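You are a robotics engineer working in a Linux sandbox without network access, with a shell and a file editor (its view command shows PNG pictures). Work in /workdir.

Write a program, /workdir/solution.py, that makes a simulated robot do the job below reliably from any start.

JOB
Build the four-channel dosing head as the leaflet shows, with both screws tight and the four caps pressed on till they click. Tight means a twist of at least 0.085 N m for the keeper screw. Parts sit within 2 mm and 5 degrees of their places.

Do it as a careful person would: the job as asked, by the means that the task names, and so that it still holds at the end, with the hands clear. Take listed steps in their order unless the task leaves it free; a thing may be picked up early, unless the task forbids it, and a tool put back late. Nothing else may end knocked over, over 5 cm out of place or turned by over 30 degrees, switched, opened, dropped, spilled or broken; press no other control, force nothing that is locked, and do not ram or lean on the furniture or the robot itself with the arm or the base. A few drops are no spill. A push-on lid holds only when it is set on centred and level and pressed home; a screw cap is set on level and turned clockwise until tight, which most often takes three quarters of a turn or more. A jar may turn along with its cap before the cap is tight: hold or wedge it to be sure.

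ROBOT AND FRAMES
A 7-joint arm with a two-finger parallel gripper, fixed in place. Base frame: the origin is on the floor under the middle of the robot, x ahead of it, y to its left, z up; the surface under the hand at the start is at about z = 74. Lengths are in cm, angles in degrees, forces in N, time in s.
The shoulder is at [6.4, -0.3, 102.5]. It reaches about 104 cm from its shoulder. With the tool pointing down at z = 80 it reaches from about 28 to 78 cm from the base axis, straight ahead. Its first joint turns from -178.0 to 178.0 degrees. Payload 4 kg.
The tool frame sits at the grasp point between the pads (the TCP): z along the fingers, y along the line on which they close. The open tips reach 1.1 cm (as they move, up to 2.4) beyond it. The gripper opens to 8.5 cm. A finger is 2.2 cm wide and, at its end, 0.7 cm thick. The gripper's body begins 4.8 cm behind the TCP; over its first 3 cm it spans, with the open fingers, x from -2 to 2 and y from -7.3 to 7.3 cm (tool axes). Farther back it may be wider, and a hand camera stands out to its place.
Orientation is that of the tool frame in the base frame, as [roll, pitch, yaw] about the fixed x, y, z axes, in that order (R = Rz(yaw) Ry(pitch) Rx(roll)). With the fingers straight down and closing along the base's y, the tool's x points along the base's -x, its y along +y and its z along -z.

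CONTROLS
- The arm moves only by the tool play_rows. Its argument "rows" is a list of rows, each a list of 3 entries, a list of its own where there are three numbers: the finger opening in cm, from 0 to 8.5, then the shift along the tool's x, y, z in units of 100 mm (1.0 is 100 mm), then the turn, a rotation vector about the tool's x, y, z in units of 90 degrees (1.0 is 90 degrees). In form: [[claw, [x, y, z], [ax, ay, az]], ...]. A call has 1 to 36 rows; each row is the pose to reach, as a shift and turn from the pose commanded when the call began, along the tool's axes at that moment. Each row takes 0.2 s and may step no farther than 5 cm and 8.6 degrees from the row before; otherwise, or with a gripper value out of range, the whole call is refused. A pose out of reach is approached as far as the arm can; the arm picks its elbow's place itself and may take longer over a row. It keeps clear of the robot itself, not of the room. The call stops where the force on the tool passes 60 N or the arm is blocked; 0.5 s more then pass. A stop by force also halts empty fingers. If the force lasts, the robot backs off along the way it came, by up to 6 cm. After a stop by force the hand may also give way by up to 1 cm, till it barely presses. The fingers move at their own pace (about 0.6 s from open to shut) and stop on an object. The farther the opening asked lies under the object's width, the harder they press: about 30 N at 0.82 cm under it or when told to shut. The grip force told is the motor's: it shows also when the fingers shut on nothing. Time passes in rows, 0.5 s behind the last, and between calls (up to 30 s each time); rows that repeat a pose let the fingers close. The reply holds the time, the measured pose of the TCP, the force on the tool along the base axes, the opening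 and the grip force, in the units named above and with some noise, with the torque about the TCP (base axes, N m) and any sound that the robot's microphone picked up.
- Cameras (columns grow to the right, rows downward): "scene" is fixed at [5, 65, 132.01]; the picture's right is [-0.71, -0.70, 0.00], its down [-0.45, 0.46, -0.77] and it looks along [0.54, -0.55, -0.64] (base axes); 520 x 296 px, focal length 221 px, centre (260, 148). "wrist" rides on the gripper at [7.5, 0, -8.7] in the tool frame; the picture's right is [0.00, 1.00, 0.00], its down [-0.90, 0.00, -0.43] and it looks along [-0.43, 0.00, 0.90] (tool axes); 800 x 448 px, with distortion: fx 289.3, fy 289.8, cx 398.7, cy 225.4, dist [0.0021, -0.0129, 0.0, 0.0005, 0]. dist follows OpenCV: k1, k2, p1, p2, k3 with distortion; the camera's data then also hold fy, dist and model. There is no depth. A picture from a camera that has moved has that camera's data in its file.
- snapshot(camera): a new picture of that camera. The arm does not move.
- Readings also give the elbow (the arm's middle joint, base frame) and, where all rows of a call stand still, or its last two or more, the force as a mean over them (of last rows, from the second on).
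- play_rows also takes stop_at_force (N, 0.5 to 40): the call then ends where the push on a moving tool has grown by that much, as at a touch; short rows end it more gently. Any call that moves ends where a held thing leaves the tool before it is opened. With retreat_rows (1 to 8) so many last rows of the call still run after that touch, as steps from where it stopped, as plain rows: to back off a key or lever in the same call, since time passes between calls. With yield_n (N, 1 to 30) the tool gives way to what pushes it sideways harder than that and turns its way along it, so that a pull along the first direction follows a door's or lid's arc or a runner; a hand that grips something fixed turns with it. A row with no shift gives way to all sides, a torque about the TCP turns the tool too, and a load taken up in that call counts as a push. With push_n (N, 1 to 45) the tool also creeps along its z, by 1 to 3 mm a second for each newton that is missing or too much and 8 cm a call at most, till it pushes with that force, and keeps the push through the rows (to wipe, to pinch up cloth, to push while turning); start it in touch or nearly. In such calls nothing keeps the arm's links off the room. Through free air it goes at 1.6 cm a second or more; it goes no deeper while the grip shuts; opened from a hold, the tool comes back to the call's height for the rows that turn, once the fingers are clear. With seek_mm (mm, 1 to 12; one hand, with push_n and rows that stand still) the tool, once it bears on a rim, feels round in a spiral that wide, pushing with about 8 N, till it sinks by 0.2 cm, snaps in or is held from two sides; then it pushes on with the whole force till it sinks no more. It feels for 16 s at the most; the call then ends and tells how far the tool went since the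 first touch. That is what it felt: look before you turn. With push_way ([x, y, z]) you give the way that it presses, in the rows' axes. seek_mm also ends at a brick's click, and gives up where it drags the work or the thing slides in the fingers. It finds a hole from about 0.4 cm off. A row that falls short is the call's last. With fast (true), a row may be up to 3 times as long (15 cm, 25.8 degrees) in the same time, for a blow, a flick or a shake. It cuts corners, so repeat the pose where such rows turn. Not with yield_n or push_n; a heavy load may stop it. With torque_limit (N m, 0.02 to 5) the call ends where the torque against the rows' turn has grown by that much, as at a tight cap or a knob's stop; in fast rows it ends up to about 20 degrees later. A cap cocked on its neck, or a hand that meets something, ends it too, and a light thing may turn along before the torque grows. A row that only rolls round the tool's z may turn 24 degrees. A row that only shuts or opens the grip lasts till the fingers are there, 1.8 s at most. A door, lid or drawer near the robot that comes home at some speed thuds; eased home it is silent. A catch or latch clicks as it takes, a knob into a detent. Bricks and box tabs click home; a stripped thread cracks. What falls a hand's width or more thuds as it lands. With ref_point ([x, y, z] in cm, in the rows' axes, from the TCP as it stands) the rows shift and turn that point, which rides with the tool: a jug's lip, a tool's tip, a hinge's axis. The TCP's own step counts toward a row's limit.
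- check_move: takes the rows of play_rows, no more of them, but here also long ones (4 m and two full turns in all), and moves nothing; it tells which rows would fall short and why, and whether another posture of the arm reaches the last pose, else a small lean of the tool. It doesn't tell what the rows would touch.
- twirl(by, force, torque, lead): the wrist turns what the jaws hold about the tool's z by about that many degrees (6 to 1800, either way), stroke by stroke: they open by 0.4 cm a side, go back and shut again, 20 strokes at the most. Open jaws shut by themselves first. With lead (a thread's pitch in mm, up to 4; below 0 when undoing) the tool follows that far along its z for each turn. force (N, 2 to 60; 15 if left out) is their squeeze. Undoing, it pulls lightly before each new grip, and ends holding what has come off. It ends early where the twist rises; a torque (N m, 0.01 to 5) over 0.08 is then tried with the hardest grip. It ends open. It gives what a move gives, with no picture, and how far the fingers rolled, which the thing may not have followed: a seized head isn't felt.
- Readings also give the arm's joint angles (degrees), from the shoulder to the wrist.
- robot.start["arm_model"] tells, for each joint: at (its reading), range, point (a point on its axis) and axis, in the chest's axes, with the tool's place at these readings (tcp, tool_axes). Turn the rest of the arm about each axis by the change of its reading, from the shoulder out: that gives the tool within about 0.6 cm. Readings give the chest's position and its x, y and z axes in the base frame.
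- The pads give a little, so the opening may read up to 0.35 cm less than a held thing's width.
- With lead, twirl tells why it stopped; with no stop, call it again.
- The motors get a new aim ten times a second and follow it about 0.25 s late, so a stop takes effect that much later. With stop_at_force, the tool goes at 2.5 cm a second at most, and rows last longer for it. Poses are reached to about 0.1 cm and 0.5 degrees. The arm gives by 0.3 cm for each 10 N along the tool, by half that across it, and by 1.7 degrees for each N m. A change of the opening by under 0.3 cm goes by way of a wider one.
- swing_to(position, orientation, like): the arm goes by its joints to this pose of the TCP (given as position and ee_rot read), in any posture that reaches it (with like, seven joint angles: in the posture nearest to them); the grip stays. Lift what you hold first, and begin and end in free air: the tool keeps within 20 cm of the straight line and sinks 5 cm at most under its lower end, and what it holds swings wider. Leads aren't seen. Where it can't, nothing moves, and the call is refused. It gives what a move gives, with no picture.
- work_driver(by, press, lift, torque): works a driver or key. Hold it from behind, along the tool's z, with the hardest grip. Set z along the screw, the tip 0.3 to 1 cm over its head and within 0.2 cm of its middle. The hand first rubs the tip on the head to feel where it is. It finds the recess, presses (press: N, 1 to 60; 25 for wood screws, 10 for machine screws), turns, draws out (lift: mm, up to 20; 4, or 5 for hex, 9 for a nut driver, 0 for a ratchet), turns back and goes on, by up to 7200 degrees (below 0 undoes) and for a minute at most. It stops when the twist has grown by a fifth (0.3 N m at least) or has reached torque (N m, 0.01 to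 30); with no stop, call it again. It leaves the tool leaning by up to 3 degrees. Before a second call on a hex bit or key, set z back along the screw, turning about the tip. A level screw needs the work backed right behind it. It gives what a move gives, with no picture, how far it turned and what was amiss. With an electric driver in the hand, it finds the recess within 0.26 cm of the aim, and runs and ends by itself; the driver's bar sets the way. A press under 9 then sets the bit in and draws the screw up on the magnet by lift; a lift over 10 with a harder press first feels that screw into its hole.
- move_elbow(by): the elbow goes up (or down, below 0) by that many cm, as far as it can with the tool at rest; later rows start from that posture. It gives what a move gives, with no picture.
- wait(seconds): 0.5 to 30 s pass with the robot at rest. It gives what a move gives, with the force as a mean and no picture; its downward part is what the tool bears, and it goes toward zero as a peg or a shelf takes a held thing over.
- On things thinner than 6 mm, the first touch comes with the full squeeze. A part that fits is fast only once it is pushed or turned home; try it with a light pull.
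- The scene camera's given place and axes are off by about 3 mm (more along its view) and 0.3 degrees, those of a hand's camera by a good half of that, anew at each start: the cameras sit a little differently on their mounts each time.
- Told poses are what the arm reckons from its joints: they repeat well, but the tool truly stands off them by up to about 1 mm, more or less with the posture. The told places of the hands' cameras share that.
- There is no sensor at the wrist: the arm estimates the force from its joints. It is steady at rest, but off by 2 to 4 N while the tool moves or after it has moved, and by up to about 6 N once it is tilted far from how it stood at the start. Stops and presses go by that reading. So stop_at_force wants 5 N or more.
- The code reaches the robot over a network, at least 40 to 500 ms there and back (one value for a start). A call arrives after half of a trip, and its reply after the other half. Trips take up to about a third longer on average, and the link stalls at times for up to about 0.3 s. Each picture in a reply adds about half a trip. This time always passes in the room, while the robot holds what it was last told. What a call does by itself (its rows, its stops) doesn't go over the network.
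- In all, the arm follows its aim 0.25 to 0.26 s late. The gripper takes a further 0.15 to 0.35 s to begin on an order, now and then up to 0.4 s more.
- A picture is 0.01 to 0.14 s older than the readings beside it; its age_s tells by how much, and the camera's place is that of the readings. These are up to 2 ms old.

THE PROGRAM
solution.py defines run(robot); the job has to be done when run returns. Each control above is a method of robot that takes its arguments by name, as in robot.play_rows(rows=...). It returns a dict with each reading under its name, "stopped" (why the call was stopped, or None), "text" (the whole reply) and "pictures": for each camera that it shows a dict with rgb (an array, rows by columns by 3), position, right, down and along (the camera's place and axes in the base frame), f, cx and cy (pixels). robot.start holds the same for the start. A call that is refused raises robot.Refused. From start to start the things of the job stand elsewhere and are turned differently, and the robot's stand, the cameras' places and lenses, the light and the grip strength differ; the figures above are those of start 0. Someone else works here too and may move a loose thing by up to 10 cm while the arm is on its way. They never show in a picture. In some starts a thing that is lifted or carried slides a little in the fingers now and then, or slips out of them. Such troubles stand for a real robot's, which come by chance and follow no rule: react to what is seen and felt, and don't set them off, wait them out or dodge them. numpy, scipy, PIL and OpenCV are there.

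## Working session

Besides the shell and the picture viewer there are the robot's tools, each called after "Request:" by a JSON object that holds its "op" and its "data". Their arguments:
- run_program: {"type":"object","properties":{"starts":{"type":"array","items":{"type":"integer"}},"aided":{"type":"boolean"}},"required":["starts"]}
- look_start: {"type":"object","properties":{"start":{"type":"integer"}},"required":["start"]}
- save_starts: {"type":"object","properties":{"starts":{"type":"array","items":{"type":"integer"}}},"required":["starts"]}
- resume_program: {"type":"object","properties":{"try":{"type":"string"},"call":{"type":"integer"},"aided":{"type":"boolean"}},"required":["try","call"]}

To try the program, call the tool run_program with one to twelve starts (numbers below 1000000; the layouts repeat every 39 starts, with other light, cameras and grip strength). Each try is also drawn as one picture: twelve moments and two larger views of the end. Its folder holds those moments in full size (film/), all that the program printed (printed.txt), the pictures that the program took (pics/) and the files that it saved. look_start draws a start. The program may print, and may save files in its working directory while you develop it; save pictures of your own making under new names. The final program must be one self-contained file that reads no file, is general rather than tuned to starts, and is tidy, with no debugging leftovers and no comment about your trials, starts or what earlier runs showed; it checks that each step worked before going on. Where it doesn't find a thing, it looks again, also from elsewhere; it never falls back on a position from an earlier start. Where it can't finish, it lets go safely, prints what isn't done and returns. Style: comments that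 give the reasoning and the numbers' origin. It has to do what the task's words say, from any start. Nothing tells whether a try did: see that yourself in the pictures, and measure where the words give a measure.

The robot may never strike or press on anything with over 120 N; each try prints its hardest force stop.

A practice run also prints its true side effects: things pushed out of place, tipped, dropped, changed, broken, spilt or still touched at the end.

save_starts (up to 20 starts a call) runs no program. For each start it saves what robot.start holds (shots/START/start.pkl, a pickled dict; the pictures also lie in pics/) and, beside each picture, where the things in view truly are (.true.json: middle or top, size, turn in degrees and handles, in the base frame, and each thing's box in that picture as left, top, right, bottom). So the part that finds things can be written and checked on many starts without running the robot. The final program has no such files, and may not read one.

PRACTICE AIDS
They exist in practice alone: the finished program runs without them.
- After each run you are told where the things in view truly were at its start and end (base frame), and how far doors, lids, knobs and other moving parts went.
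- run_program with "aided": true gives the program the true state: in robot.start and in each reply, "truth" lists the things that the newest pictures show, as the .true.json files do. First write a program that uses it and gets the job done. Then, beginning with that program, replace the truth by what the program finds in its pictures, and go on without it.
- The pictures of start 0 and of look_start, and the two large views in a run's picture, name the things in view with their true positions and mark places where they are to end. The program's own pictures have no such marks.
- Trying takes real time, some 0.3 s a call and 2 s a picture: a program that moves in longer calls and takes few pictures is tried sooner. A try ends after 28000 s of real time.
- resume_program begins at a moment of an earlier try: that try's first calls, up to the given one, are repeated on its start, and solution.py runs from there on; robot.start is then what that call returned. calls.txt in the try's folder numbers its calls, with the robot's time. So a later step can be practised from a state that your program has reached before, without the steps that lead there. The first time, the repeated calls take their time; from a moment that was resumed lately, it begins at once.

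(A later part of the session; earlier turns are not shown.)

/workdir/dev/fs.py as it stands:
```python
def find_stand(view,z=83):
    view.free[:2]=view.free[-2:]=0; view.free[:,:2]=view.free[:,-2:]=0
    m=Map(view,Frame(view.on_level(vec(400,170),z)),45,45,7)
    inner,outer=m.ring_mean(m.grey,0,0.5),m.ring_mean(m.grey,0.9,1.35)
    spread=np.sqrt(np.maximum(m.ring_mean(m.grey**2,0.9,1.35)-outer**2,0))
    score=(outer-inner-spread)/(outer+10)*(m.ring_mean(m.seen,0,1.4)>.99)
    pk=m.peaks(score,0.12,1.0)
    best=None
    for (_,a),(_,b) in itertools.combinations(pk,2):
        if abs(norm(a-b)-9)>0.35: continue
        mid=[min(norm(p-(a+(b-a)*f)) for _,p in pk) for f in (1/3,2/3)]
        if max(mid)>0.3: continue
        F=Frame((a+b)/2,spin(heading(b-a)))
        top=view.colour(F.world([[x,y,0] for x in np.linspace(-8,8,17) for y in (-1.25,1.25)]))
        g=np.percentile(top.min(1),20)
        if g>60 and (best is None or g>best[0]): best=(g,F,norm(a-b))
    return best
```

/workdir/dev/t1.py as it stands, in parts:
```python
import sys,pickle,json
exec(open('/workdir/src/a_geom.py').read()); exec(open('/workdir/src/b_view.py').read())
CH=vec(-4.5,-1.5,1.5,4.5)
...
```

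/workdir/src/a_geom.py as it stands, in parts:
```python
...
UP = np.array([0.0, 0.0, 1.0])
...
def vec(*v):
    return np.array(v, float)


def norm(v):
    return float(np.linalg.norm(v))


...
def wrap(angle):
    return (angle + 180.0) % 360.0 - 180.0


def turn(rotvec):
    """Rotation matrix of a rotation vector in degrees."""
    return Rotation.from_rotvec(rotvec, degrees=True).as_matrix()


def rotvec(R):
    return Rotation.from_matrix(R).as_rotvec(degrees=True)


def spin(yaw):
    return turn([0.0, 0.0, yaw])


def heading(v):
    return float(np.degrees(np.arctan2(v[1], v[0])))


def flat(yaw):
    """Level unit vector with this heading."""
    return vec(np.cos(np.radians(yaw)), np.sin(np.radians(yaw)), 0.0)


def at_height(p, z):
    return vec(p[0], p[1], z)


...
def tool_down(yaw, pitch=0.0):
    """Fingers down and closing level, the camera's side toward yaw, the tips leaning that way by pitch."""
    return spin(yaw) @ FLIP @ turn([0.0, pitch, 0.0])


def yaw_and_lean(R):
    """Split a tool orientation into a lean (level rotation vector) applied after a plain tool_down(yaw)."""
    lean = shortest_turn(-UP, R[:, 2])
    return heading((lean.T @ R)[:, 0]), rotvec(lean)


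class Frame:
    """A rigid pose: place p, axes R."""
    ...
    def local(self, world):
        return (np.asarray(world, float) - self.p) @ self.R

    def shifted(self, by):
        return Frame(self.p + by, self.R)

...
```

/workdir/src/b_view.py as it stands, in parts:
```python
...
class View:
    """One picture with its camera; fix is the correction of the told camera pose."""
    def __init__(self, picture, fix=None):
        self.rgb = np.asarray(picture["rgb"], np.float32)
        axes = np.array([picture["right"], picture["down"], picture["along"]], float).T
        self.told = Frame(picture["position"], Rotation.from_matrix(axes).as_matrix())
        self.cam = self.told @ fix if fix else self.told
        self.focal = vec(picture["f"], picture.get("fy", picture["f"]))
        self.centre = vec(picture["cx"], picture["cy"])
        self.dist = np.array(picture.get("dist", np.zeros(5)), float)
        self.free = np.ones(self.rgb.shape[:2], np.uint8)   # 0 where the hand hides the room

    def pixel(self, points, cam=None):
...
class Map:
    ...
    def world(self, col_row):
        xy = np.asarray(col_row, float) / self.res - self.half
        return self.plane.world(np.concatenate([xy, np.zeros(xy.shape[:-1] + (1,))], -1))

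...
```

View /workdir/v/a.png

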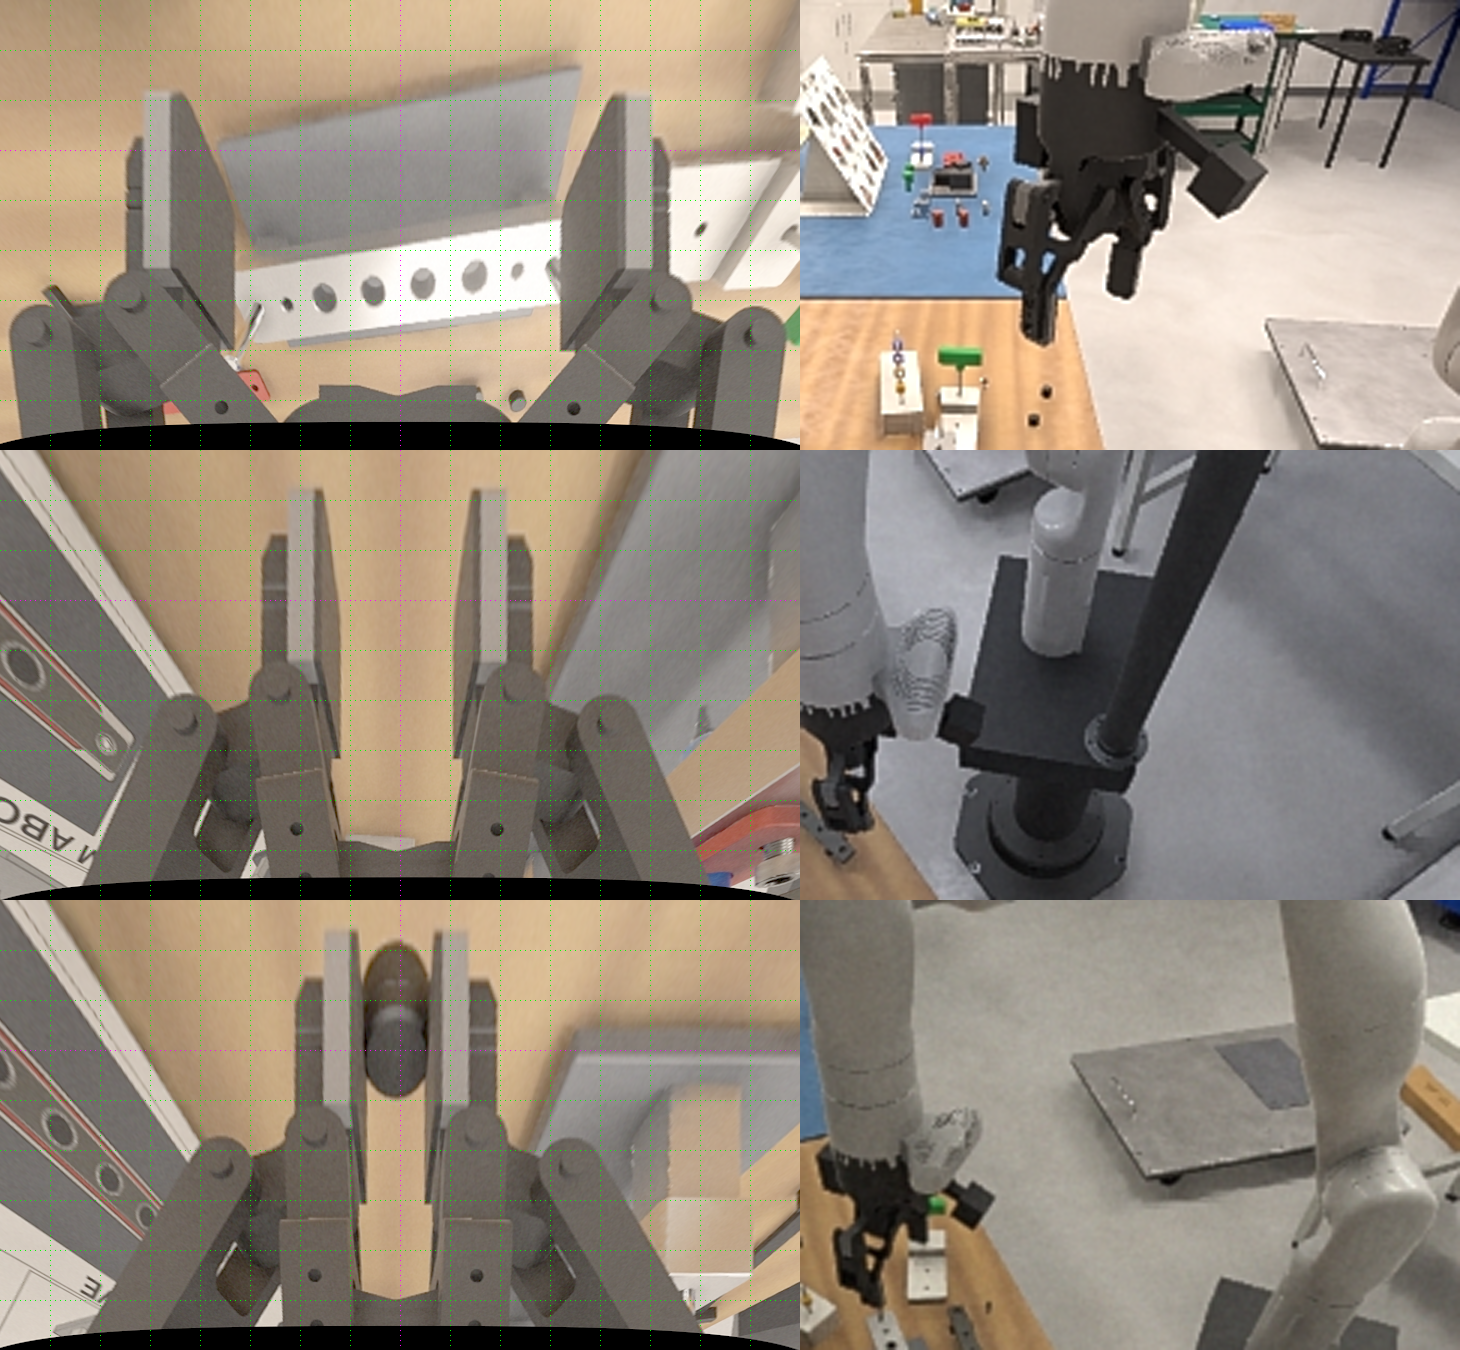

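```bash
cd /workdir; cat > src/d_hand.py <<'E'


# ---------------------------------------------------------------- the arm and its hand
CAMERA = vec(7.5, 0.0, -8.7)              # its place in the tool frame
UPPER_ARM, FOREARM, WRIST = 42.1, 31.4, 31.0   # from the arm model: shoulder-elbow, elbow-wrist, wrist-TCP
WIDE_OPEN = 8.5


class Trouble(Exception):
    """A step went wrong in a way that another attempt may put right."""


class Slipped(Trouble):
    """The held part has left the fingers."""


def tip_reach(gap):
    """How far the fingertips stand beyond the TCP: they swing on links, from 2.4 cm shut to 1.1 cm open."""
    return np.sqrt(5.7 ** 2 - (gap / 2 - 0.6) ** 2) - 3.3


def hand_solids(gap):
    """Convex solids (corner points in the tool frame) round the fingers and the palm, as the camera shows them."""
    y, z = gap / 2, tip_reach(gap)
    profiles = [(1.1, [(y, z), (y + 0.7, z), (y + 0.7, z - 3.8), (y, z - 3.8)]),
                (1.0, [(y + 0.6, z - 0.9), (y + 1.25, z - 0.9), (y + 1.3, z - 4.0), (y + 0.6, z - 4.0)]),
                (1.3, [(y + 0.1, z - 3.6), (y + 1.5, z - 3.4), (y + 3.6, z - 4.1), (7.6, -6.5), (0.9, -6.5)]),
                (2.0, [(0.0, -4.8), (y / 2 + 5.2, -4.8), (7.3, -7.8), (0.0, -7.8)])]
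    return [np.array([[x, side * y, z] for x in (-half, half) for y, z in profile])
            for half, profile in profiles for side in (-1, 1)]


class Hand:
    def __init__(self, robot):
        self.robot, self.reply = robot, robot.start
        self.shoulder = robot.start["chest position"] + vec(robot.start["arm_model"]["point"][0][0], 0, 0)
        self.opening = WIDE_OPEN
        self.fix = None   # how the camera truly sits on its mount

    @property
    def pose(self):
        return Frame(self.reply["position"], Rotation.from_euler("xyz", self.reply["ee_rot"], degrees=True).as_matrix())

    @property
    def gap(self):
        return self.reply["finger_gap"]

    def call(self, control, **arguments):
        self.reply = getattr(self.robot, control)(**arguments)
        return self.reply

    def look(self):
        view = View(self.robot.snapshot(camera="wrist")["pictures"]["wrist"], self.fix)
        view.hide([self.pose.world(solid) for solid in hand_solids(self.gap)])
        return view

    def bearing(self, p):
        return heading(p - self.shoulder)

    def reaches(self, pose):
        """Whether the arm, elbow up, gets there with room to spare in the elbow and the two wrist joints."""
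        wrist = pose.world([0, 0, -WRIST]) - self.shoulder
        span, out = norm(wrist), flat(heading(wrist))
        if not 28 < span < 71.5:
            return False
        dip = np.arccos((span ** 2 + FOREARM ** 2 - UPPER_ARM ** 2) / (2 * span * FOREARM))
        slope = np.arcsin(wrist[2] / span) - dip
        forearm = out * np.cos(slope) + UP * np.sin(slope)
        twist = wrap(yaw_and_lean(pose.R)[0] - heading(wrist))
        return forearm @ pose.R[:, 2] > np.cos(np.radians(108)) and abs(twist) < 160

    def play(self, poses, **options):
        """Go through poses, one row each. Returns why the call was cut short, or None."""
        here = self.pose
        rows = [[self.opening, (here.local(q.p) / 10).tolist(), (rotvec(here.R.T @ q.R) / 90).tolist()] for q in poses]
        return self.call("play_rows", rows=rows, **options)["stopped"]

    def follow(self, poses, **options):
        for first in range(0, len(poses), 34):
            stopped = self.play(poses[first:first + 34], **options)
            if stopped:
                return stopped
        return None

    def line(self, goal, step=2.0, **options):
        here = self.pose
        twist = rotvec(here.R.T @ goal.R)
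        n = int(np.ceil(max(norm(goal.p - here.p) / step, norm(twist) / 7.5, 1)))
        poses = [Frame(here.p + (goal.p - here.p) * k / n, here.R @ turn(twist * k / n)) for k in range(1, n + 1)]
        return self.follow(poses + [goal], **options)

    def arc(self, start, goal):
        """Poses from start to goal round the shoulder, along which the wrist never rolls through its stop."""
        def polar(pose):
            yaw, lean = yaw_and_lean(pose.R)
            bearing = self.bearing(pose.p)
            return np.r_[norm((pose.p - self.shoulder)[:2]), bearing, pose.p[2], wrap(yaw - bearing), spin(-bearing) @ lean]

        def pose_at(c):
            return Frame(at_height(self.shoulder + c[0] * flat(c[1]), c[2]), turn(spin(c[1]) @ c[4:]) @ tool_down(c[1] + c[3]))

        a, b = polar(start), polar(goal)
        fine = [pose_at(a + (b - a) * f) for f in np.linspace(0, 1, 9)]
        rows = max(max(norm(q.p - p.p) / 3.5, norm(rotvec(p.R.T @ q.R)) / 7.5) for p, q in zip(fine, fine[1:]))
        return [pose_at(a + (b - a) * f) for f in np.linspace(0, 1, int(np.ceil(8 * rows)) + 2)[1:]]

    def straighten(self, goal):
        """Swing to a pose in the plain posture: elbow up, in the upright plane through the tool."""
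        bearing = self.bearing(goal.p)
        like = [bearing, 20, 0, 80, 0, 80, wrap(yaw_and_lean(goal.R)[0] - bearing)]
        angles = Rotation.from_matrix(goal.R).as_euler("xyz", degrees=True)
        self.call("swing_to", position=goal.p.tolist(), orientation=angles.tolist(), like=like)

    def grip(self, opening):
        self.opening = opening
        self.play([self.pose] * 3)


def camera_at(eye, yaw, pitch=0.0):
    R = tool_down(yaw, pitch)
    return Frame(eye - R @ CAMERA, R)
E
python - <<'E'
s=open('/workdir/src/b_view.py').read()
s=s.replace('''        self.free = np.ones(self.rgb.shape[:2], np.uint8)   # 0 where the hand hides the room
''','''        self.free = np.pad(np.ones(np.array(self.rgb.shape[:2]) - 4, np.uint8), 2)   # 0 where the room is hidden

    def hide(self, solids):
        """Leave out what convex solids (corner points in the base frame) cover."""
        for corners in solids:
            hull = cv2.convexHull(np.rint(self.pixel(corners)).astype(np.int32))
            cv2.fillConvexPoly(self.free, hull, 0)
            cv2.polylines(self.free, [hull], True, 0, 2)
''')
open('/workdir/src/b_view.py','w').write(s)
E
cat > dev/e10.py <<'E'
import pickle
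class Spy:
    def __init__(s,robot): s.r=robot; s.start=robot.start; s.Refused=robot.Refused; s.T={}; s.shots=[]; s.last=robot.start
    def __getattr__(s,n):
        def f(**kw):
            r=getattr(s.r,n)(**kw)
            if n=='snapshot':
                for t in r.get('truth',[]): s.T[(t['name'],tuple(t['centre']))]=t
                s.shots.append(dict(pic=r['pictures'][kw['camera']],hand={k:v for k,v in s.last.items() if k not in ('pictures','truth')}))
            else:
                s.last=r
                if r['stopped'] or 'short' in r['text']: print(n,r['stopped'],r['joint angles'])
            return r
        return f
def run(robot):
    robot=Spy(robot); h=Hand(robot)
    h.line(Frame(at_height(h.pose.p,max(h.pose.p[2],108)),h.pose.R)); found=[]
    for k,b in enumerate((40,-5)):
        g=camera_at(at_height(h.shoulder+58*flat(b),117),b,5)
        if k==0: h.straighten(g); print(h.reply['time'],h.reply['joint angles'])
        else: h.follow(h.arc(h.pose,g)+[g])
        f=find_stand(h.look())
        if f: found.append(f)
    c=max(found,key=lambda f:f[0])[1].p
    b=h.bearing(c)
    for r,pitch,offs in ((64,24,(-36,-12,12,36)),(53,12,(24,0,-24)),(42,5,(-45,0,45))):
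        for o in offs:
            g=camera_at(at_height(h.shoulder+r*flat(b+o),115),b+o,pitch); h.follow(h.arc(h.pose,g)+[g]); h.look()
    for k,dy in enumerate((-135,-45,45,135)):
        g=Frame(at_height(c,94),tool_down(b+dy))
        if k==0: h.follow(h.arc(h.pose,g.shifted(UP*6))); h.line(g)
        else: h.follow(h.arc(h.pose,g)+[g])
        h.look()
    pickle.dump(dict(shots=robot.shots,truth=list(robot.T.values())),open('data.pkl','wb'))
E
cat src/a_geom.py src/b_view.py src/c_fit.py src/d_hand.py dev/fs.py dev/e10.py > solution.py; python -c "
exec(open('solution.py').read()); print([round(tip_reach(g),2) for g in (0,1.6,3,4.5,8.5)])"
```

```text
[np.float64(2.37), np.float64(2.4), np.float64(2.33), np.float64(2.16), np.float64(1.08)]
```

Request:
{"op": "run_program", "data": {"starts": [1,2,3,5,9,11,14,17,20,23,28,33], "aided": true}}

```text
start 1: the program ran to its end; ended at 56 s after 34 calls; force stops 0; side effects: none; picture: runs/017_start1/film.png
truly, at the start (base frame, cm): wide syringe barrel middle [31.1, 69.1, 78.2], turned -55.0 degrees; wide plunger middle [65.0, 31.1, 78.6], turned -44.0 degrees; narrow syringe barrel middle [26.7, 75.3, 78.2], turned -55.0 degrees; narrow plunger middle [59.5, 36.4, 78.6], turned -44.0 degrees; narrow syringe barrel middle [28.9, 72.2, 78.2], turned -55.0 degrees; narrow plunger middle [62.3, 33.8, 78.6], turned -44.0 degrees; wide syringe barrel middle [33.2, 66.0, 78.2], turned -55.0 degrees; keeper plate middle [17.7, 54.4, 74.6], turned -151.0 degrees; drive bar middle [27.8, 33.9, 75.7], turned -65.0 degrees; retaining cap middle [46.9, 12.3, 74.7], turned -111.0 degrees; retaining cap middle [44.8, 51.0, 74.7], turned -33.0 degrees; retaining cap middle [39.9, 22.4, 74.7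], turned 46.0 degrees; retaining cap middle [51.9, 40.2, 74.7], turned 178.0 degrees; keeper screw middle [51.5, 54.7, 75.0], turned -37.0 degrees; keeper screw middle [40.7, 54.9, 75.0], turned 89.0 degrees; green hex driver middle [51.2, 25.8, 79.7], turned 45.0 degrees
truly, at the end (base frame, cm): wide syringe barrel middle [31.1, 69.1, 78.2], turned -55.0 degrees; narrow syringe barrel middle [26.7, 75.3, 78.2], turned -55.0 degrees; narrow plunger middle [59.5, 36.4, 78.6], turned -44.0 degrees; narrow syringe barrel middle [28.9, 72.2, 78.2], turned -55.0 degrees; narrow plunger middle [62.3, 33.8, 78.6], turned -44.0 degrees; wide syringe barrel middle [33.2, 66.0, 78.2], turned -55.0 degrees; keeper plate middle [17.7, 54.4, 74.6], turned -151.0 degrees; drive bar middle [27.8, 33.9, 75.7], turned -65.0 degrees; retaining cap middle [46.9, 12.3, 74.7], turned -111.0 degrees; retaining cap middle [44.8, 51.0, 74.7], turned -33.0 degrees; retaining cap middle [39.9, 22.4, 74.7], turned 46.0 degrees; retaining cap middle [51.9, 40.2, 74.7], turned 178.0 degrees; keeper screw middle [51.5, 54.7, 75.0], turned -37.0 degrees; keeper screw middle [40.7, 54.9, 75.0], turned 89.0 degrees; head stand middle [37.8, 44.9, 81.8], turned -45.0 degrees; plate rest middle [27.8, 33.9, 74.6], turned -65.0 degrees
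9.4 [44.0, 24.1, 6.8, 70.3, -2.9, 80.8, 2.6]

start 2: the program ran to its end; ended at 73 s after 34 calls; force stops 0; side effects: none; picture: runs/017_start2/film.png
truly, at the start (base frame, cm): wide syringe barrel middle [66.2, 18.8, 78.2], turned -80.0 degrees; wide plunger middle [61.4, -27.1, 78.6], turned -96.0 degrees; narrow syringe barrel middle [64.9, 26.3, 78.2], turned -80.0 degrees; narrow plunger middle [62.1, -19.5, 78.6], turned -96.0 degrees; narrow syringe barrel middle [65.6, 22.6, 78.2], turned -80.0 degrees; narrow plunger middle [61.7, -23.3, 78.6], turned -96.0 degrees; wide syringe barrel middle [66.8, 15.1, 78.2], turned -80.0 degrees; keeper plate middle [42.5, 27.9, 74.3], turned 103.0 degrees; drive bar middle [40.1, 5.7, 75.7], turned -88.0 degrees; retaining cap middle [70.4, -22.2, 74.7], turned 71.0 degrees; retaining cap middle [74.1, -27.6, 74.7], turned -79.0 degrees; retaining cap middle [58.7, -39.4, 74.7], turned -51.0 degrees; retaining cap middle [38.7, -15.1, 74.7], turned 59.0 degrees; keeper screw middle [53.2, -18.4, 75.0], turned 21.0 degrees; green hex driver middle [46.4, -22.8, 79.7], turned 2.0 degrees; screw holder middle [46.4, -18.8, 75.7], turned -88.0 degrees
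truly, at the end (base frame, cm): wide syringe barrel middle [66.2, 18.8, 78.2], turned -80.0 degrees; wide plunger middle [61.4, -27.1, 78.6], turned -96.0 degrees; narrow syringe barrel middle [64.9, 26.3, 78.2], turned -80.0 degrees; narrow plunger middle [62.1, -19.5, 78.6], turned -96.0 degrees; narrow syringe barrel middle [65.6, 22.6, 78.2], turned -80.0 degrees; narrow plunger middle [61.7, -23.3, 78.6], turned -96.0 degrees; wide syringe barrel middle [66.8, 15.1, 78.2], turned -80.0 degrees; wide plunger middle [61.0, -30.9, 78.6], turned -96.0 degrees; keeper plate middle [42.5, 27.9, 74.3], turned 103.0 degrees; drive bar middle [40.1, 5.7, 75.7], turned -88.0 degrees; retaining cap middle [70.4, -22.2, 74.7], turned 71.0 degrees; retaining cap middle [74.1, -27.6, 74.7], turned -79.0 degrees; retaining cap middle [38.7, -15.1, 74.7], turned 59.0 degrees; keeper screw middle [68.5, -38.4, 75.0], turned 96.0 degrees; head stand middle [53.5, 0.0, 81.8], turned -90.0 degrees; plate rest middle [40.1, 5.7, 74.6], turned -88.0 degrees
10.0 [43.4, 24.2, 5.8, 70.1, -2.6, 80.9, 2.2]

start 3: the program ran to its end; ended at 65 s after 34 calls; force stops 0; side effects: none; picture: runs/017_start3/film.png
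truly, at the start (base frame, cm): wide syringe barrel middle [57.8, 15.6, 78.2], turned -110.0 degrees; wide plunger middle [60.1, -27.4, 78.6], turned -89.0 degrees; narrow syringe barrel middle [60.4, 22.7, 78.2], turned -110.0 degrees; narrow plunger middle [60.0, -19.8, 78.6], turned -89.0 degrees; narrow syringe barrel middle [59.1, 19.2, 78.2], turned -110.0 degrees; narrow plunger middle [60.0, -23.6, 78.6], turned -89.0 degrees; wide syringe barrel middle [56.6, 12.0, 78.2], turned -110.0 degrees; wide plunger middle [60.1, -31.2, 78.6], turned -89.0 degrees; keeper plate middle [42.6, 20.4, 75.2], turned 132.0 degrees; drive bar middle [35.1, -18.0, 75.7], turned -94.0 degrees; retaining cap middle [50.8, -44.0, 74.7], turned 104.0 degrees; retaining cap middle [29.5, -1.5, 74.7], turned 53.0 degrees; retaining cap middle [50.9, -49.4, 74.7], turned 75.0 degrees; retaining cap middle [56.2, -40.1, 74.7], turned -166.0 degrees; keeper screw middle [42.6, -26.0, 75.0], turned -40.0 degrees; keeper screw middle [62.2, -10.1, 75.0], turned 159.0 degrees
truly, at the end (base frame, cm): wide syringe barrel middle [57.8, 15.6, 78.2], turned -110.0 degrees; wide plunger middle [60.1, -27.4, 78.6], turned -89.0 degrees; narrow plunger middle [60.0, -19.8, 78.6], turned -89.0 degrees; narrow plunger middle [60.0, -23.6, 78.6], turned -89.0 degrees; wide syringe barrel middle [56.6, 12.0, 78.2], turned -110.0 degrees; wide plunger middle [60.1, -31.2, 78.6], turned -89.0 degrees; keeper plate middle [42.6, 20.4, 75.2], turned 132.0 degrees; drive bar middle [35.1, -18.0, 75.7], turned -94.0 degrees; retaining cap middle [50.8, -44.0, 74.7], turned 104.0 degrees; retaining cap middle [29.5, -1.5, 74.7], turned 53.0 degrees; retaining cap middle [50.9, -49.4, 74.7],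 turned 75.0 degrees; retaining cap middle [56.2, -40.1, 74.7], turned -166.0 degrees; keeper screw middle [42.6, -26.0, 75.0], turned -40.0 degrees; keeper screw middle [62.2, -10.1, 75.0], turned 159.0 degrees; head stand middle [48.5, -10.0, 81.8], turned -90.0 degrees; plate rest middle [35.1, -18.0, 74.6], turned -94.0 degrees
9.3 [43.9, 24.2, 6.7, 70.2, -2.9, 80.9, 2.5]

start 5: the program ran to its end; ended at 61 s after 34 calls; force stops 0; side effects: none; picture: runs/017_start5/film.png
truly, at the start (base frame, cm): wide syringe barrel middle [34.8, 61.5, 78.2], turned -70.0 degrees; wide plunger middle [70.7, 29.7, 78.6], turned -45.0 degrees; narrow syringe barrel middle [32.1, 68.6, 78.2], turned -70.0 degrees; narrow plunger middle [65.3, 35.0, 78.6], turned -45.0 degrees; narrow syringe barrel middle [33.5, 65.1, 78.2], turned -70.0 degrees; narrow plunger middle [68.0, 32.3, 78.6], turned -45.0 degrees; wide syringe barrel middle [36.1, 57.9, 78.2], turned -70.0 degrees; keeper plate middle [27.3, 43.7, 75.0], turned 46.0 degrees; drive bar middle [33.5, 27.9, 75.7], turned -42.0 degrees; retaining cap middle [35.1, 19.2, 74.7], turned -44.0 degrees; retaining cap middle [59.2, 10.2, 74.7], turned -173.0 degrees; green hex driver middle [52.9, 13.0, 79.7], turned 36.0 degrees; screw holder middle [50.6, 16.3, 75.7], turned -54.0 degrees
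truly, at the end (base frame, cm): wide syringe barrel middle [34.8, 61.5, 78.2], turned -70.0 degrees; wide plunger middle [70.7, 29.7, 78.6], turned -45.0 degrees; narrow syringe barrel middle [32.1, 68.6, 78.2], turned -70.0 degrees; narrow plunger middle [65.3, 35.0, 78.6], turned -45.0 degrees; narrow syringe barrel middle [33.5, 65.1, 78.2], turned -70.0 degrees; narrow plunger middle [68.0, 32.3, 78.6], turned -45.0 degrees; wide syringe barrel middle [36.1, 57.9, 78.2], turned -70.0 degrees; wide plunger middle [73.4, 27.0, 78.6], turned -45.0 degrees; keeper plate middle [27.3, 43.7, 75.0], turned 46.0 degrees; drive bar middle [33.5, 27.9, 75.7], turned -42.0 degrees; retaining cap middle [75.5, 17.4, 74.7], turned 76.0 degrees; retaining cap middle [35.1, 19.2, 74.7], turned -44.0 degrees; retaining cap middle [59.2, 10.2, 74.7], turned -173.0 degrees; head stand middle [44.9, 37.8, 81.8], turned -45.0 degrees; plate rest middle [33.5, 27.9, 74.6], turned -42.0 degrees; green hex driver middle [52.9, 13.0, 79.7], turned 36.0 degrees
9.3 [44.7, 24.0, 7.7, 70.6, -3.2, 80.5, 2.9]

start 9: the program ran to its end; ended at 54 s after 34 calls; force stops 0; side effects: none; picture: runs/017_start9/film.png
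truly, at the start (base frame, cm): wide syringe barrel middle [39.3, 62.5, 78.2], turned -51.0 degrees; wide plunger middle [74.7, 28.9, 78.6], turned -42.0 degrees; narrow syringe barrel middle [34.5, 68.4, 78.2], turned -51.0 degrees; narrow syringe barrel middle [36.9, 65.5, 78.2], turned -51.0 degrees; narrow plunger middle [71.9, 31.4, 78.6], turned -42.0 degrees; wide syringe barrel middle [41.7, 59.5, 78.2], turned -51.0 degrees; wide plunger middle [77.6, 26.4, 78.6], turned -42.0 degrees; keeper plate middle [20.6, 58.7, 75.5], turned -96.0 degrees; drive bar middle [35.1, 36.0, 75.7], turned -32.0 degrees; retaining cap middle [74.4, 20.6, 74.7], turned -54.0 degrees; keeper screw middle [37.2, 50.3, 75.0], turned 0.0 degrees; plate rest middle [24.0, 53.6, 74.6], turned -70.0 degrees; plate rest middle [35.1, 36.0, 74.6], turned -32.0 degrees; head stand middle [48.4, 41.4, 81.8], turned -45.0 degrees; barrel holder middle [38.1, 64.0, 76.5], turned -51.0 degrees
truly, at the end (base frame, cm): wide syringe barrel middle [39.3, 62.5, 78.2], turned -51.0 degrees; wide plunger middle [74.7, 28.9, 78.6], turned -42.0 degrees; narrow syringe barrel middle [34.5, 68.4, 78.2], turned -51.0 degrees; narrow plunger middle [69.1, 34.0, 78.6], turned -42.0 degrees; narrow syringe barrel middle [36.9, 65.5, 78.2], turned -51.0 degrees; narrow plunger middle [71.9, 31.4, 78.6], turned -42.0 degrees; wide syringe barrel middle [41.7, 59.5, 78.2], turned -51.0 degrees; wide plunger middle [77.6, 26.4, 78.6], turned -42.0 degrees; keeper plate middle [20.6, 58.7, 75.5], turned -96.0 degrees; drive bar middle [35.1, 36.0, 75.7], turned -32.0 degrees; retaining cap middle [53.2, 13.2, 74.7], turned -162.0 degrees; retaining cap middle [60.8, 4.4, 74.7], turned -53.0 degrees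; keeper screw middle [69.0, 6.4, 75.0], turned -147.0 degrees; keeper screw middle [37.2, 50.3, 75.0], turned 0.0 degrees; head stand middle [48.4, 41.4, 81.8], turned -45.0 degrees; plate rest middle [35.1, 36.0, 74.6], turned -32.0 degrees
7.6 [44.2, 24.0, 6.8, 70.3, -2.7, 80.7, 2.4]

start 11: the program ran to its end; ended at 56 s after 34 calls; force stops 0; side effects: none; picture: runs/017_start11/film.png
truly, at the start (base frame, cm): wide syringe barrel middle [41.8, 51.5, 78.2], turned -46.0 degrees; narrow syringe barrel middle [36.6, 57.0, 78.2], turned -46.0 degrees; narrow plunger middle [63.2, 26.6, 78.6], turned -45.0 degrees; narrow syringe barrel middle [39.2, 54.2, 78.2], turned -46.0 degrees; narrow plunger middle [65.9, 23.9, 78.6], turned -45.0 degrees; wide syringe barrel middle [44.4, 48.7, 78.2], turned -46.0 degrees; keeper plate middle [20.7, 47.3, 75.1], turned -128.0 degrees; drive bar middle [39.8, 20.0, 75.7], turned -37.0 degrees; retaining cap middle [47.6, 6.3, 74.7], turned 150.0 degrees; retaining cap middle [53.8, 43.5, 74.7], turned 2.0 degrees; retaining cap middle [51.3, 0.6, 74.7], turned -120.0 degrees; keeper screw middle [60.4, 32.1, 75.0], turned 14.0 degrees; green hex driver middle [61.7, 5.8, 79.7], turned 64.0 degrees; screw holder middle [58.1, 7.7, 75.7], turned -26.0 degrees; plate rest middle [39.8, 20.0, 74.6], turned -37.0 degrees
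truly, at the end (base frame, cm): wide syringe barrel middle [41.8, 51.5, 78.2], turned -46.0 degrees; wide plunger middle [68.5, 21.2, 78.6], turned -45.0 degrees; narrow syringe barrel middle [36.6, 57.0, 78.2], turned -46.0 degrees; narrow plunger middle [63.2, 26.6, 78.6], turned -45.0 degrees; narrow syringe barrel middle [39.2, 54.2, 78.2], turned -46.0 degrees; narrow plunger middle [65.9, 23.9, 78.6], turned -45.0 degrees; wide syringe barrel middle [44.4, 48.7, 78.2], turned -46.0 degrees; wide plunger middle [71.2, 18.5, 78.6], turned -45.0 degrees; keeper plate middle [20.7, 47.3, 75.1], turned -128.0 degrees; drive bar middle [39.8, 20.0, 75.7], turned -37.0 degrees; retaining cap middle [47.6, 6.3, 74.7], turned 150.0 degrees; retaining cap middle [53.8, 43.5, 74.7], turned 2.0 degrees; retaining cap middle [51.3, 0.6, 74.7], turned -120.0 degrees; retaining cap middle [70.5, 11.5, 74.7], turned 122.0 degrees; keeper screw middle [71.7, 25.9, 75.0], turned 112.0 degrees; keeper screw middle [60.4, 32.1, 75.0], turned 14.0 degrees
8.7 [44.4, 24.2, 7.6, 70.1, -3.5, 81.0, 2.8]

start 14: the program ran to its end; ended at 58 s after 34 calls; force stops 0; side effects: none; picture: runs/017_start14/film.png
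truly, at the start (base frame, cm): wide syringe barrel middle [56.6, 15.8, 78.2], turned -97.0 degrees; wide plunger middle [56.5, -34.6, 78.6], turned -103.0 degrees; narrow syringe barrel middle [57.5, 23.3, 78.2], turned -97.0 degrees; narrow plunger middle [58.2, -27.2, 78.6], turned -103.0 degrees; narrow syringe barrel middle [57.0, 19.5, 78.2], turned -97.0 degrees; narrow plunger middle [57.3, -30.9, 78.6], turned -103.0 degrees; wide syringe barrel middle [56.1, 12.0, 78.2], turned -97.0 degrees; wide plunger middle [55.6, -38.3, 78.6], turned -103.0 degrees; keeper plate middle [35.5, 29.9, 74.3], turned -98.0 degrees; drive bar middle [38.4, 3.7, 75.7], turned -86.0 degrees; retaining cap middle [58.0, -14.0, 74.7], turned 112.0 degrees; retaining cap middle [36.8, -28.6, 74.7], turned -88.0 degrees; retaining cap middle [38.4, -16.3, 74.7], turned -40.0 degrees; retaining cap middle [32.8, -20.8, 74.7], turned 114.0 degrees; keeper screw middle [33.2, -17.0, 75.0], turned -168.0 degrees; keeper screw middle [59.7, -4.1, 75.0], turned 34.0 degrees
truly, at the end (base frame, cm): wide syringe barrel middle [56.6, 15.8, 78.2], turned -97.0 degrees; wide plunger middle [56.5, -34.6, 78.6], turned -103.0 degrees; narrow syringe barrel middle [57.5, 23.3, 78.2], turned -97.0 degrees; narrow plunger middle [58.2, -27.2, 78.6], turned -103.0 degrees; narrow syringe barrel middle [57.0, 19.5, 78.2], turned -97.0 degrees; narrow plunger middle [57.3, -30.9, 78.6], turned -103.0 degrees; wide syringe barrel middle [56.1, 12.0, 78.2], turned -97.0 degrees; wide plunger middle [55.6, -38.3, 78.6], turned -103.0 degrees; keeper plate middle [35.5, 29.9, 74.3], turned -98.0 degrees; drive bar middle [38.4, 3.7, 75.7], turned -86.0 degrees; retaining cap middle [58.0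, -14.0, 74.7], turned 112.0 degrees; retaining cap middle [36.8, -28.6, 74.7], turned -88.0 degrees; retaining cap middle [38.4, -16.3, 74.7], turned -40.0 degrees; retaining cap middle [32.8, -20.8, 74.7], turned 114.0 degrees; keeper screw middle [33.2, -17.0, 75.0], turned -168.0 degrees; keeper screw middle [59.7, -4.1, 75.0], turned 34.0 degrees
9.0 [45.0, 23.9, 8.2, 70.7, -3.5, 80.4, 3.2]

start 17: the program ran to its end; ended at 59 s after 34 calls; force stops 0; side effects: none; picture: runs/017_start17/film.png
truly, at the start (base frame, cm): wide syringe barrel middle [32.7, 57.5, 78.2], turned -25.0 degrees; wide plunger middle [67.9, 20.6, 78.6], turned -77.0 degrees; narrow syringe barrel middle [25.9, 60.7, 78.2], turned -25.0 degrees; narrow syringe barrel middle [29.3, 59.1, 78.2], turned -25.0 degrees; wide syringe barrel middle [36.2, 55.9, 78.2], turned -25.0 degrees; wide plunger middle [68.8, 16.9, 78.6], turned -77.0 degrees; keeper plate middle [19.4, 38.0, 74.3], turned 12.0 degrees; drive bar middle [33.1, 23.2, 75.7], turned -62.0 degrees; retaining cap middle [56.2, 7.3, 74.7], turned -16.0 degrees; retaining cap middle [53.1, 44.6, 74.7], turned 79.0 degrees; retaining cap middle [63.1, 13.8, 74.7], turned -94.0 degrees; retaining cap middle [41.6, 13.3, 74.7], turned 64.0 degrees; keeper screw middle [46.6, 15.2, 75.0], turned 47.0 degrees; keeper screw middle [57.8, 43.9, 75.0], turned -143.0 degrees; green hex driver middle [59.3, 31.9, 79.7], turned 50.0 degrees; plate rest middle [33.1, 23.2, 74.6], turned -62.0 degrees
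truly, at the end (base frame, cm): wide syringe barrel middle [32.7, 57.5, 78.2], turned -25.0 degrees; wide plunger middle [67.9, 20.6, 78.6], turned -77.0 degrees; narrow syringe barrel middle [25.9, 60.7, 78.2], turned -25.0 degrees; narrow plunger middle [66.2, 28.0, 78.6], turned -77.0 degrees; narrow syringe barrel middle [29.3, 59.1, 78.2], turned -25.0 degrees; narrow plunger middle [67.1, 24.3, 78.6], turned -77.0 degrees; wide syringe barrel middle [36.2, 55.9, 78.2], turned -25.0 degrees; wide plunger middle [68.8, 16.9, 78.6], turned -77.0 degrees; keeper plate middle [19.4, 38.0, 74.3], turned 12.0 degrees; drive bar middle [33.1, 23.2, 75.7], turned -62.0 degrees; retaining cap middle [56.2, 7.3, 74.7], turned -16.0 degrees; retaining cap middle [53.1, 44.6, 74.7], turned 79.0 degrees; retaining cap middle [41.6, 13.3, 74.7], turned 64.0 degrees; keeper screw middle [46.6, 15.2, 75.0], turned 47.0 degrees; keeper screw middle [57.8, 43.9, 75.0], turned -143.0 degrees; head stand middle [41.4, 34.3, 81.8], turned -45.0 degrees
9.2 [42.9, 24.4, 5.0, 69.8, -2.2, 81.2, 2.1]

start 20: the program ran to its end; ended at 62 s after 34 calls; force stops 0; side effects: none; picture: runs/017_start20/film.png
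truly, at the start (base frame, cm): wide syringe barrel middle [60.1, 49.4, 78.2], turned -99.0 degrees; wide plunger middle [59.5, 4.0, 78.6], turned -86.0 degrees; narrow syringe barrel middle [61.3, 56.9, 78.2], turned -99.0 degrees; narrow plunger middle [58.9, 11.6, 78.6], turned -86.0 degrees; narrow syringe barrel middle [60.7, 53.1, 78.2], turned -99.0 degrees; narrow plunger middle [59.2, 7.8, 78.6], turned -86.0 degrees; wide syringe barrel middle [59.5, 45.6, 78.2], turned -99.0 degrees; wide plunger middle [59.7, 0.2, 78.6], turned -86.0 degrees; keeper plate middle [44.2, 48.1, 75.1], turned -25.0 degrees; drive bar middle [35.7, 25.7, 75.7], turned -94.0 degrees; retaining cap middle [33.8, -6.7, 74.7], turned 24.0 degrees; retaining cap middle [59.3, -10.3, 74.7], turned 34.0 degrees; retaining cap middle [29.2, 13.0, 74.7], turned -99.0 degrees; keeper screw middle [58.2, 19.6, 75.0], turned -31.0 degrees; keeper screw middle [72.1, 8.2, 75.0], turned 40.0 degrees; green hex driver middle [35.0, 1.3, 79.7], turned -7.0 degrees
truly, at the end (base frame, cm): wide syringe barrel middle [60.1, 49.4, 78.2], turned -99.0 degrees; narrow syringe barrel middle [61.3, 56.9, 78.2], turned -99.0 degrees; narrow plunger middle [58.9, 11.6, 78.6], turned -86.0 degrees; narrow syringe barrel middle [60.7, 53.1, 78.2], turned -99.0 degrees; wide syringe barrel middle [59.5, 45.6, 78.2], turned -99.0 degrees; wide plunger middle [59.7, 0.2, 78.6], turned -86.0 degrees; keeper plate middle [44.2, 48.1, 75.1], turned -25.0 degrees; drive bar middle [35.7, 25.7, 75.7], turned -94.0 degrees; retaining cap middle [33.8, -6.7, 74.7], turned 24.0 degrees; retaining cap middle [59.3, -10.3, 74.7], turned 34.0 degrees; retaining cap middle [77.3, 3.9, 74.7], turned -34.0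 degrees; retaining cap middle [29.2, 13.0, 74.7], turned -99.0 degrees; keeper screw middle [58.2, 19.6, 75.0], turned -31.0 degrees; keeper screw middle [72.1, 8.2, 75.0], turned 40.0 degrees; head stand middle [48.5, 25.0, 81.8], turned -90.0 degrees; plate rest middle [35.7, 25.7, 74.6], turned -94.0 degrees
9.7 [43.1, 24.1, 5.4, 70.3, -2.6, 80.7, 2.0]

start 23: the program ran to its end; ended at 60 s after 34 calls; force stops 0; side effects: none; picture: runs/017_start23/film.png
truly, at the start (base frame, cm): wide syringe barrel middle [57.7, 27.2, 78.2], turned -75.0 degrees; wide plunger middle [60.0, -22.9, 78.6], turned -55.0 degrees; narrow syringe barrel middle [55.7, 34.5, 78.2], turned -75.0 degrees; narrow plunger middle [55.6, -16.7, 78.6], turned -55.0 degrees; narrow syringe barrel middle [56.7, 30.9, 78.2], turned -75.0 degrees; narrow plunger middle [57.8, -19.8, 78.6], turned -55.0 degrees; wide syringe barrel middle [58.7, 23.5, 78.2], turned -75.0 degrees; wide plunger middle [62.2, -26.0, 78.6], turned -55.0 degrees; keeper plate middle [44.2, 32.7, 74.9], turned 103.0 degrees; drive bar middle [35.8, 1.5, 75.7], turned -76.0 degrees; retaining cap middle [58.7, -33.7, 74.7], turned -108.0 degrees; retaining cap middle [44.6, -31.5, 74.7], turned -82.0 degrees; retaining cap middle [35.0, -22.6, 74.7], turned 158.0 degrees; retaining cap middle [29.5, -3.7, 74.7], turned 70.0 degrees; keeper screw middle [44.8, -8.6, 75.0], turned -113.0 degrees; keeper screw middle [34.2, -13.3, 75.0], turned -164.0 degrees
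truly, at the end (base frame, cm): wide syringe barrel middle [57.7, 27.2, 78.2], turned -75.0 degrees; wide plunger middle [60.0, -22.9, 78.6], turned -55.0 degrees; narrow syringe barrel middle [55.7, 34.5, 78.2], turned -75.0 degrees; narrow plunger middle [55.6, -16.7, 78.6], turned -55.0 degrees; narrow syringe barrel middle [56.7, 30.9, 78.2], turned -75.0 degrees; narrow plunger middle [57.8, -19.8, 78.6], turned -55.0 degrees; wide syringe barrel middle [58.7, 23.5, 78.2], turned -75.0 degrees; wide plunger middle [62.2, -26.0, 78.6], turned -55.0 degrees; keeper plate middle [44.2, 32.7, 74.9], turned 103.0 degrees; drive bar middle [35.8, 1.5, 75.7], turned -76.0 degrees; retaining cap middle [44.6, -31.5, 74.7], turned -82.0 degrees; retaining cap middle [35.0, -22.6, 74.7], turned 158.0 degrees; retaining cap middle [29.5, -3.7, 74.7], turned 70.0 degrees; keeper screw middle [44.8, -8.6, 75.0], turned -113.0 degrees; keeper screw middle [34.2, -13.3, 75.0], turned -164.0 degrees; head stand middle [48.5, 5.0, 81.8], turned -90.0 degrees
8.2 [44.8, 24.2, 8.1, 70.1, -3.5, 81.1, 3.0]

start 28: the program ran to its end; ended at 57 s after 34 calls; force stops 0; side effects: none; picture: runs/017_start28/film.png
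truly, at the start (base frame, cm): wide syringe barrel middle [59.0, 14.4, 78.2], turned -72.0 degrees; wide plunger middle [54.8, -35.4, 78.6], turned -95.0 degrees; narrow syringe barrel middle [56.6, 21.6, 78.2], turned -72.0 degrees; narrow plunger middle [55.5, -27.9, 78.6], turned -95.0 degrees; narrow syringe barrel middle [57.8, 18.0, 78.2], turned -72.0 degrees; narrow plunger middle [55.2, -31.7, 78.6], turned -95.0 degrees; wide syringe barrel middle [60.2, 10.8, 78.2], turned -72.0 degrees; wide plunger middle [54.5, -39.2, 78.6], turned -95.0 degrees; keeper plate middle [40.6, 11.1, 74.6], turned 163.0 degrees; drive bar middle [35.1, -9.7, 75.7], turned -97.0 degrees; retaining cap middle [61.1, -8.7, 74.7], turned -23.0 degrees; retaining cap middle [64.1, -27.6, 74.7], turned -45.0 degrees; retaining cap middle [29.0, -21.6, 74.7], turned 159.0 degrees; retaining cap middle [57.7, -16.1, 74.7], turned -56.0 degrees; keeper screw middle [31.2, -25.1, 75.0], turned -162.0 degrees; plate rest middle [47.0, 12.5, 74.6], turned -90.0 degrees
truly, at the end (base frame, cm): wide syringe barrel middle [59.0, 14.4, 78.2], turned -72.0 degrees; wide plunger middle [54.8, -35.4, 78.6], turned -95.0 degrees; narrow plunger middle [55.5, -27.9, 78.6], turned -95.0 degrees; narrow plunger middle [55.2, -31.7, 78.6], turned -95.0 degrees; wide syringe barrel middle [60.2, 10.8, 78.2], turned -72.0 degrees; wide plunger middle [54.5, -39.2, 78.6], turned -95.0 degrees; keeper plate middle [40.6, 11.1, 74.6], turned 163.0 degrees; drive bar middle [35.1, -9.7, 75.7], turned -97.0 degrees; retaining cap middle [61.1, -8.7, 74.7], turned -23.0 degrees; retaining cap middle [64.1, -27.6, 74.7], turned -45.0 degrees; retaining cap middle [29.0, -21.6, 74.7], turned 159.0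 degrees; retaining cap middle [57.7, -16.1, 74.7], turned -56.0 degrees; keeper screw middle [31.2, -25.1, 75.0], turned -162.0 degrees; head stand middle [48.5, -10.0, 81.8], turned -90.0 degrees; plate rest middle [35.1, -9.7, 74.6], turned -97.0 degrees; plate rest middle [47.0, 12.5, 74.6], turned -90.0 degrees
8.7 [43.8, 24.3, 6.7, 70.0, -3.0, 81.2, 2.6]

start 33: the program ran to its end; ended at 64 s after 34 calls; force stops 0; side effects: none; picture: runs/017_start33/film.png
truly, at the start (base frame, cm): wide syringe barrel middle [55.0, 9.9, 78.2], turned -91.0 degrees; wide plunger middle [62.4, -37.0, 78.6], turned -96.0 degrees; narrow syringe barrel middle [55.2, 17.5, 78.2], turned -91.0 degrees; narrow syringe barrel middle [55.1, 13.7, 78.2], turned -91.0 degrees; narrow plunger middle [62.8, -33.3, 78.6], turned -96.0 degrees; wide syringe barrel middle [54.9, 6.1, 78.2], turned -91.0 degrees; wide plunger middle [62.0, -40.8, 78.6], turned -96.0 degrees; keeper plate middle [42.0, 4.0, 74.3], turned -5.0 degrees; drive bar middle [34.6, -16.7, 75.7], turned -89.0 degrees; retaining cap middle [64.3, -15.0, 74.7], turned -55.0 degrees; retaining cap middle [39.2, -32.3, 74.7], turned 69.0 degrees; retaining cap middle [62.8, -46.3, 74.7], turned -33.0 degrees; retaining cap middle [38.0, -38.0, 74.7], turned -2.0 degrees; keeper screw middle [58.0, -15.8, 75.0], turned -108.0 degrees; keeper screw middle [39.4, -23.7, 75.0], turned -92.0 degrees; head stand middle [48.5, -10.0, 81.8], turned -90.0 degrees
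truly, at the end (base frame, cm): wide syringe barrel middle [55.0, 9.9, 78.2], turned -91.0 degrees; wide plunger middle [62.4, -37.0, 78.6], turned -96.0 degrees; narrow plunger middle [63.2, -29.5, 78.6], turned -96.0 degrees; narrow syringe barrel middle [55.1, 13.7, 78.2], turned -91.0 degrees; narrow plunger middle [62.8, -33.3, 78.6], turned -96.0 degrees; wide syringe barrel middle [54.9, 6.1, 78.2], turned -91.0 degrees; wide plunger middle [62.0, -40.8, 78.6], turned -96.0 degrees; keeper plate middle [42.0, 4.0, 74.3], turned -5.0 degrees; drive bar middle [34.6, -16.7, 75.7], turned -89.0 degrees; retaining cap middle [64.3, -15.0, 74.7], turned -55.0 degrees; retaining cap middle [39.2, -32.3, 74.7], turned 69.0 degrees; retaining cap middle [38.0, -38.0, 74.7], turned -2.0 degrees; keeper screw middle [58.0, -15.8, 75.0], turned -108.0 degrees; keeper screw middle [39.4, -23.7, 75.0], turned -92.0 degrees; head stand middle [48.5, -10.0, 81.8], turned -90.0 degrees; plate rest middle [34.6, -16.7, 74.6], turned -89.0 degrees
10.0 [43.6, 24.1, 6.0, 70.3, -2.5, 80.7, 2.1]
```

```bash
cd /workdir; ls runs/017*/data.pkl | wc -l
```

```text
12
```

```bash
cd /workdir; cat > dev/lib.py <<'E'
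import sys,pickle,json,glob,time,os
for f in sorted(glob.glob('/workdir/src/*.py')): exec(compile(open(f).read(),f,'exec'))
np.set_printoptions(precision=2,suppress=True,linewidth=200)
def hpose(h): return Frame(h['position'],Rotation.from_euler('xyz',h['ee_rot'],degrees=True).as_matrix())
def mkview(s,fix=None):
    v=View(s['pic'],fix); v.hand=hpose(s['hand']); v.gap=s['hand']['finger_gap']
    v.hide([v.hand.world(c) for c in hand_solids(v.gap)]); return v
def load(d,fix=None):
    D=pickle.load(open(d+'/data.pkl','rb')); return [mkview(s,fix) for s in D['shots']],D['truth']
def bgr(a): return np.ascontiguousarray(np.clip(a,0,255).astype(np.uint8)[:,:,::-1])
def grid(ims,n):
    H=max(i.shape[0] for i in ims); W=max(i.shape[1] for i in ims)
    ims=[np.pad(i,((0,H-i.shape[0]),(0,W-i.shape[1]),(0,0))) for i in ims]+[np.zeros((H,W,3),np.uint8)]*(-len(ims)%n)
    return np.vstack([np.hstack(ims[i:i+n]) for i in range(0,len(ims),n)])
def T(truth,name): return [t for t in truth if name in t['name']]
DIRS=sorted(glob.glob('/workdir/runs/017_*'),key=lambda d:int(d.split('start')[1]))
E
cat > /tmp/a.py <<'E'
exec(open('dev/lib.py').read())
V,tr=load('runs/017_start20')
ims=[]
for v in V[2:14]:
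    im=bgr(v.rgb); im[v.free==0]=im[v.free==0]//2+np.uint8([0,60,0]); ims.append(cv2.resize(im,None,fx=.75,fy=.75,interpolation=cv2.INTER_AREA))
cv2.imwrite('v/a.png',grid(ims,3))
E
python /tmp/a.py
```

```text
(no output)
```

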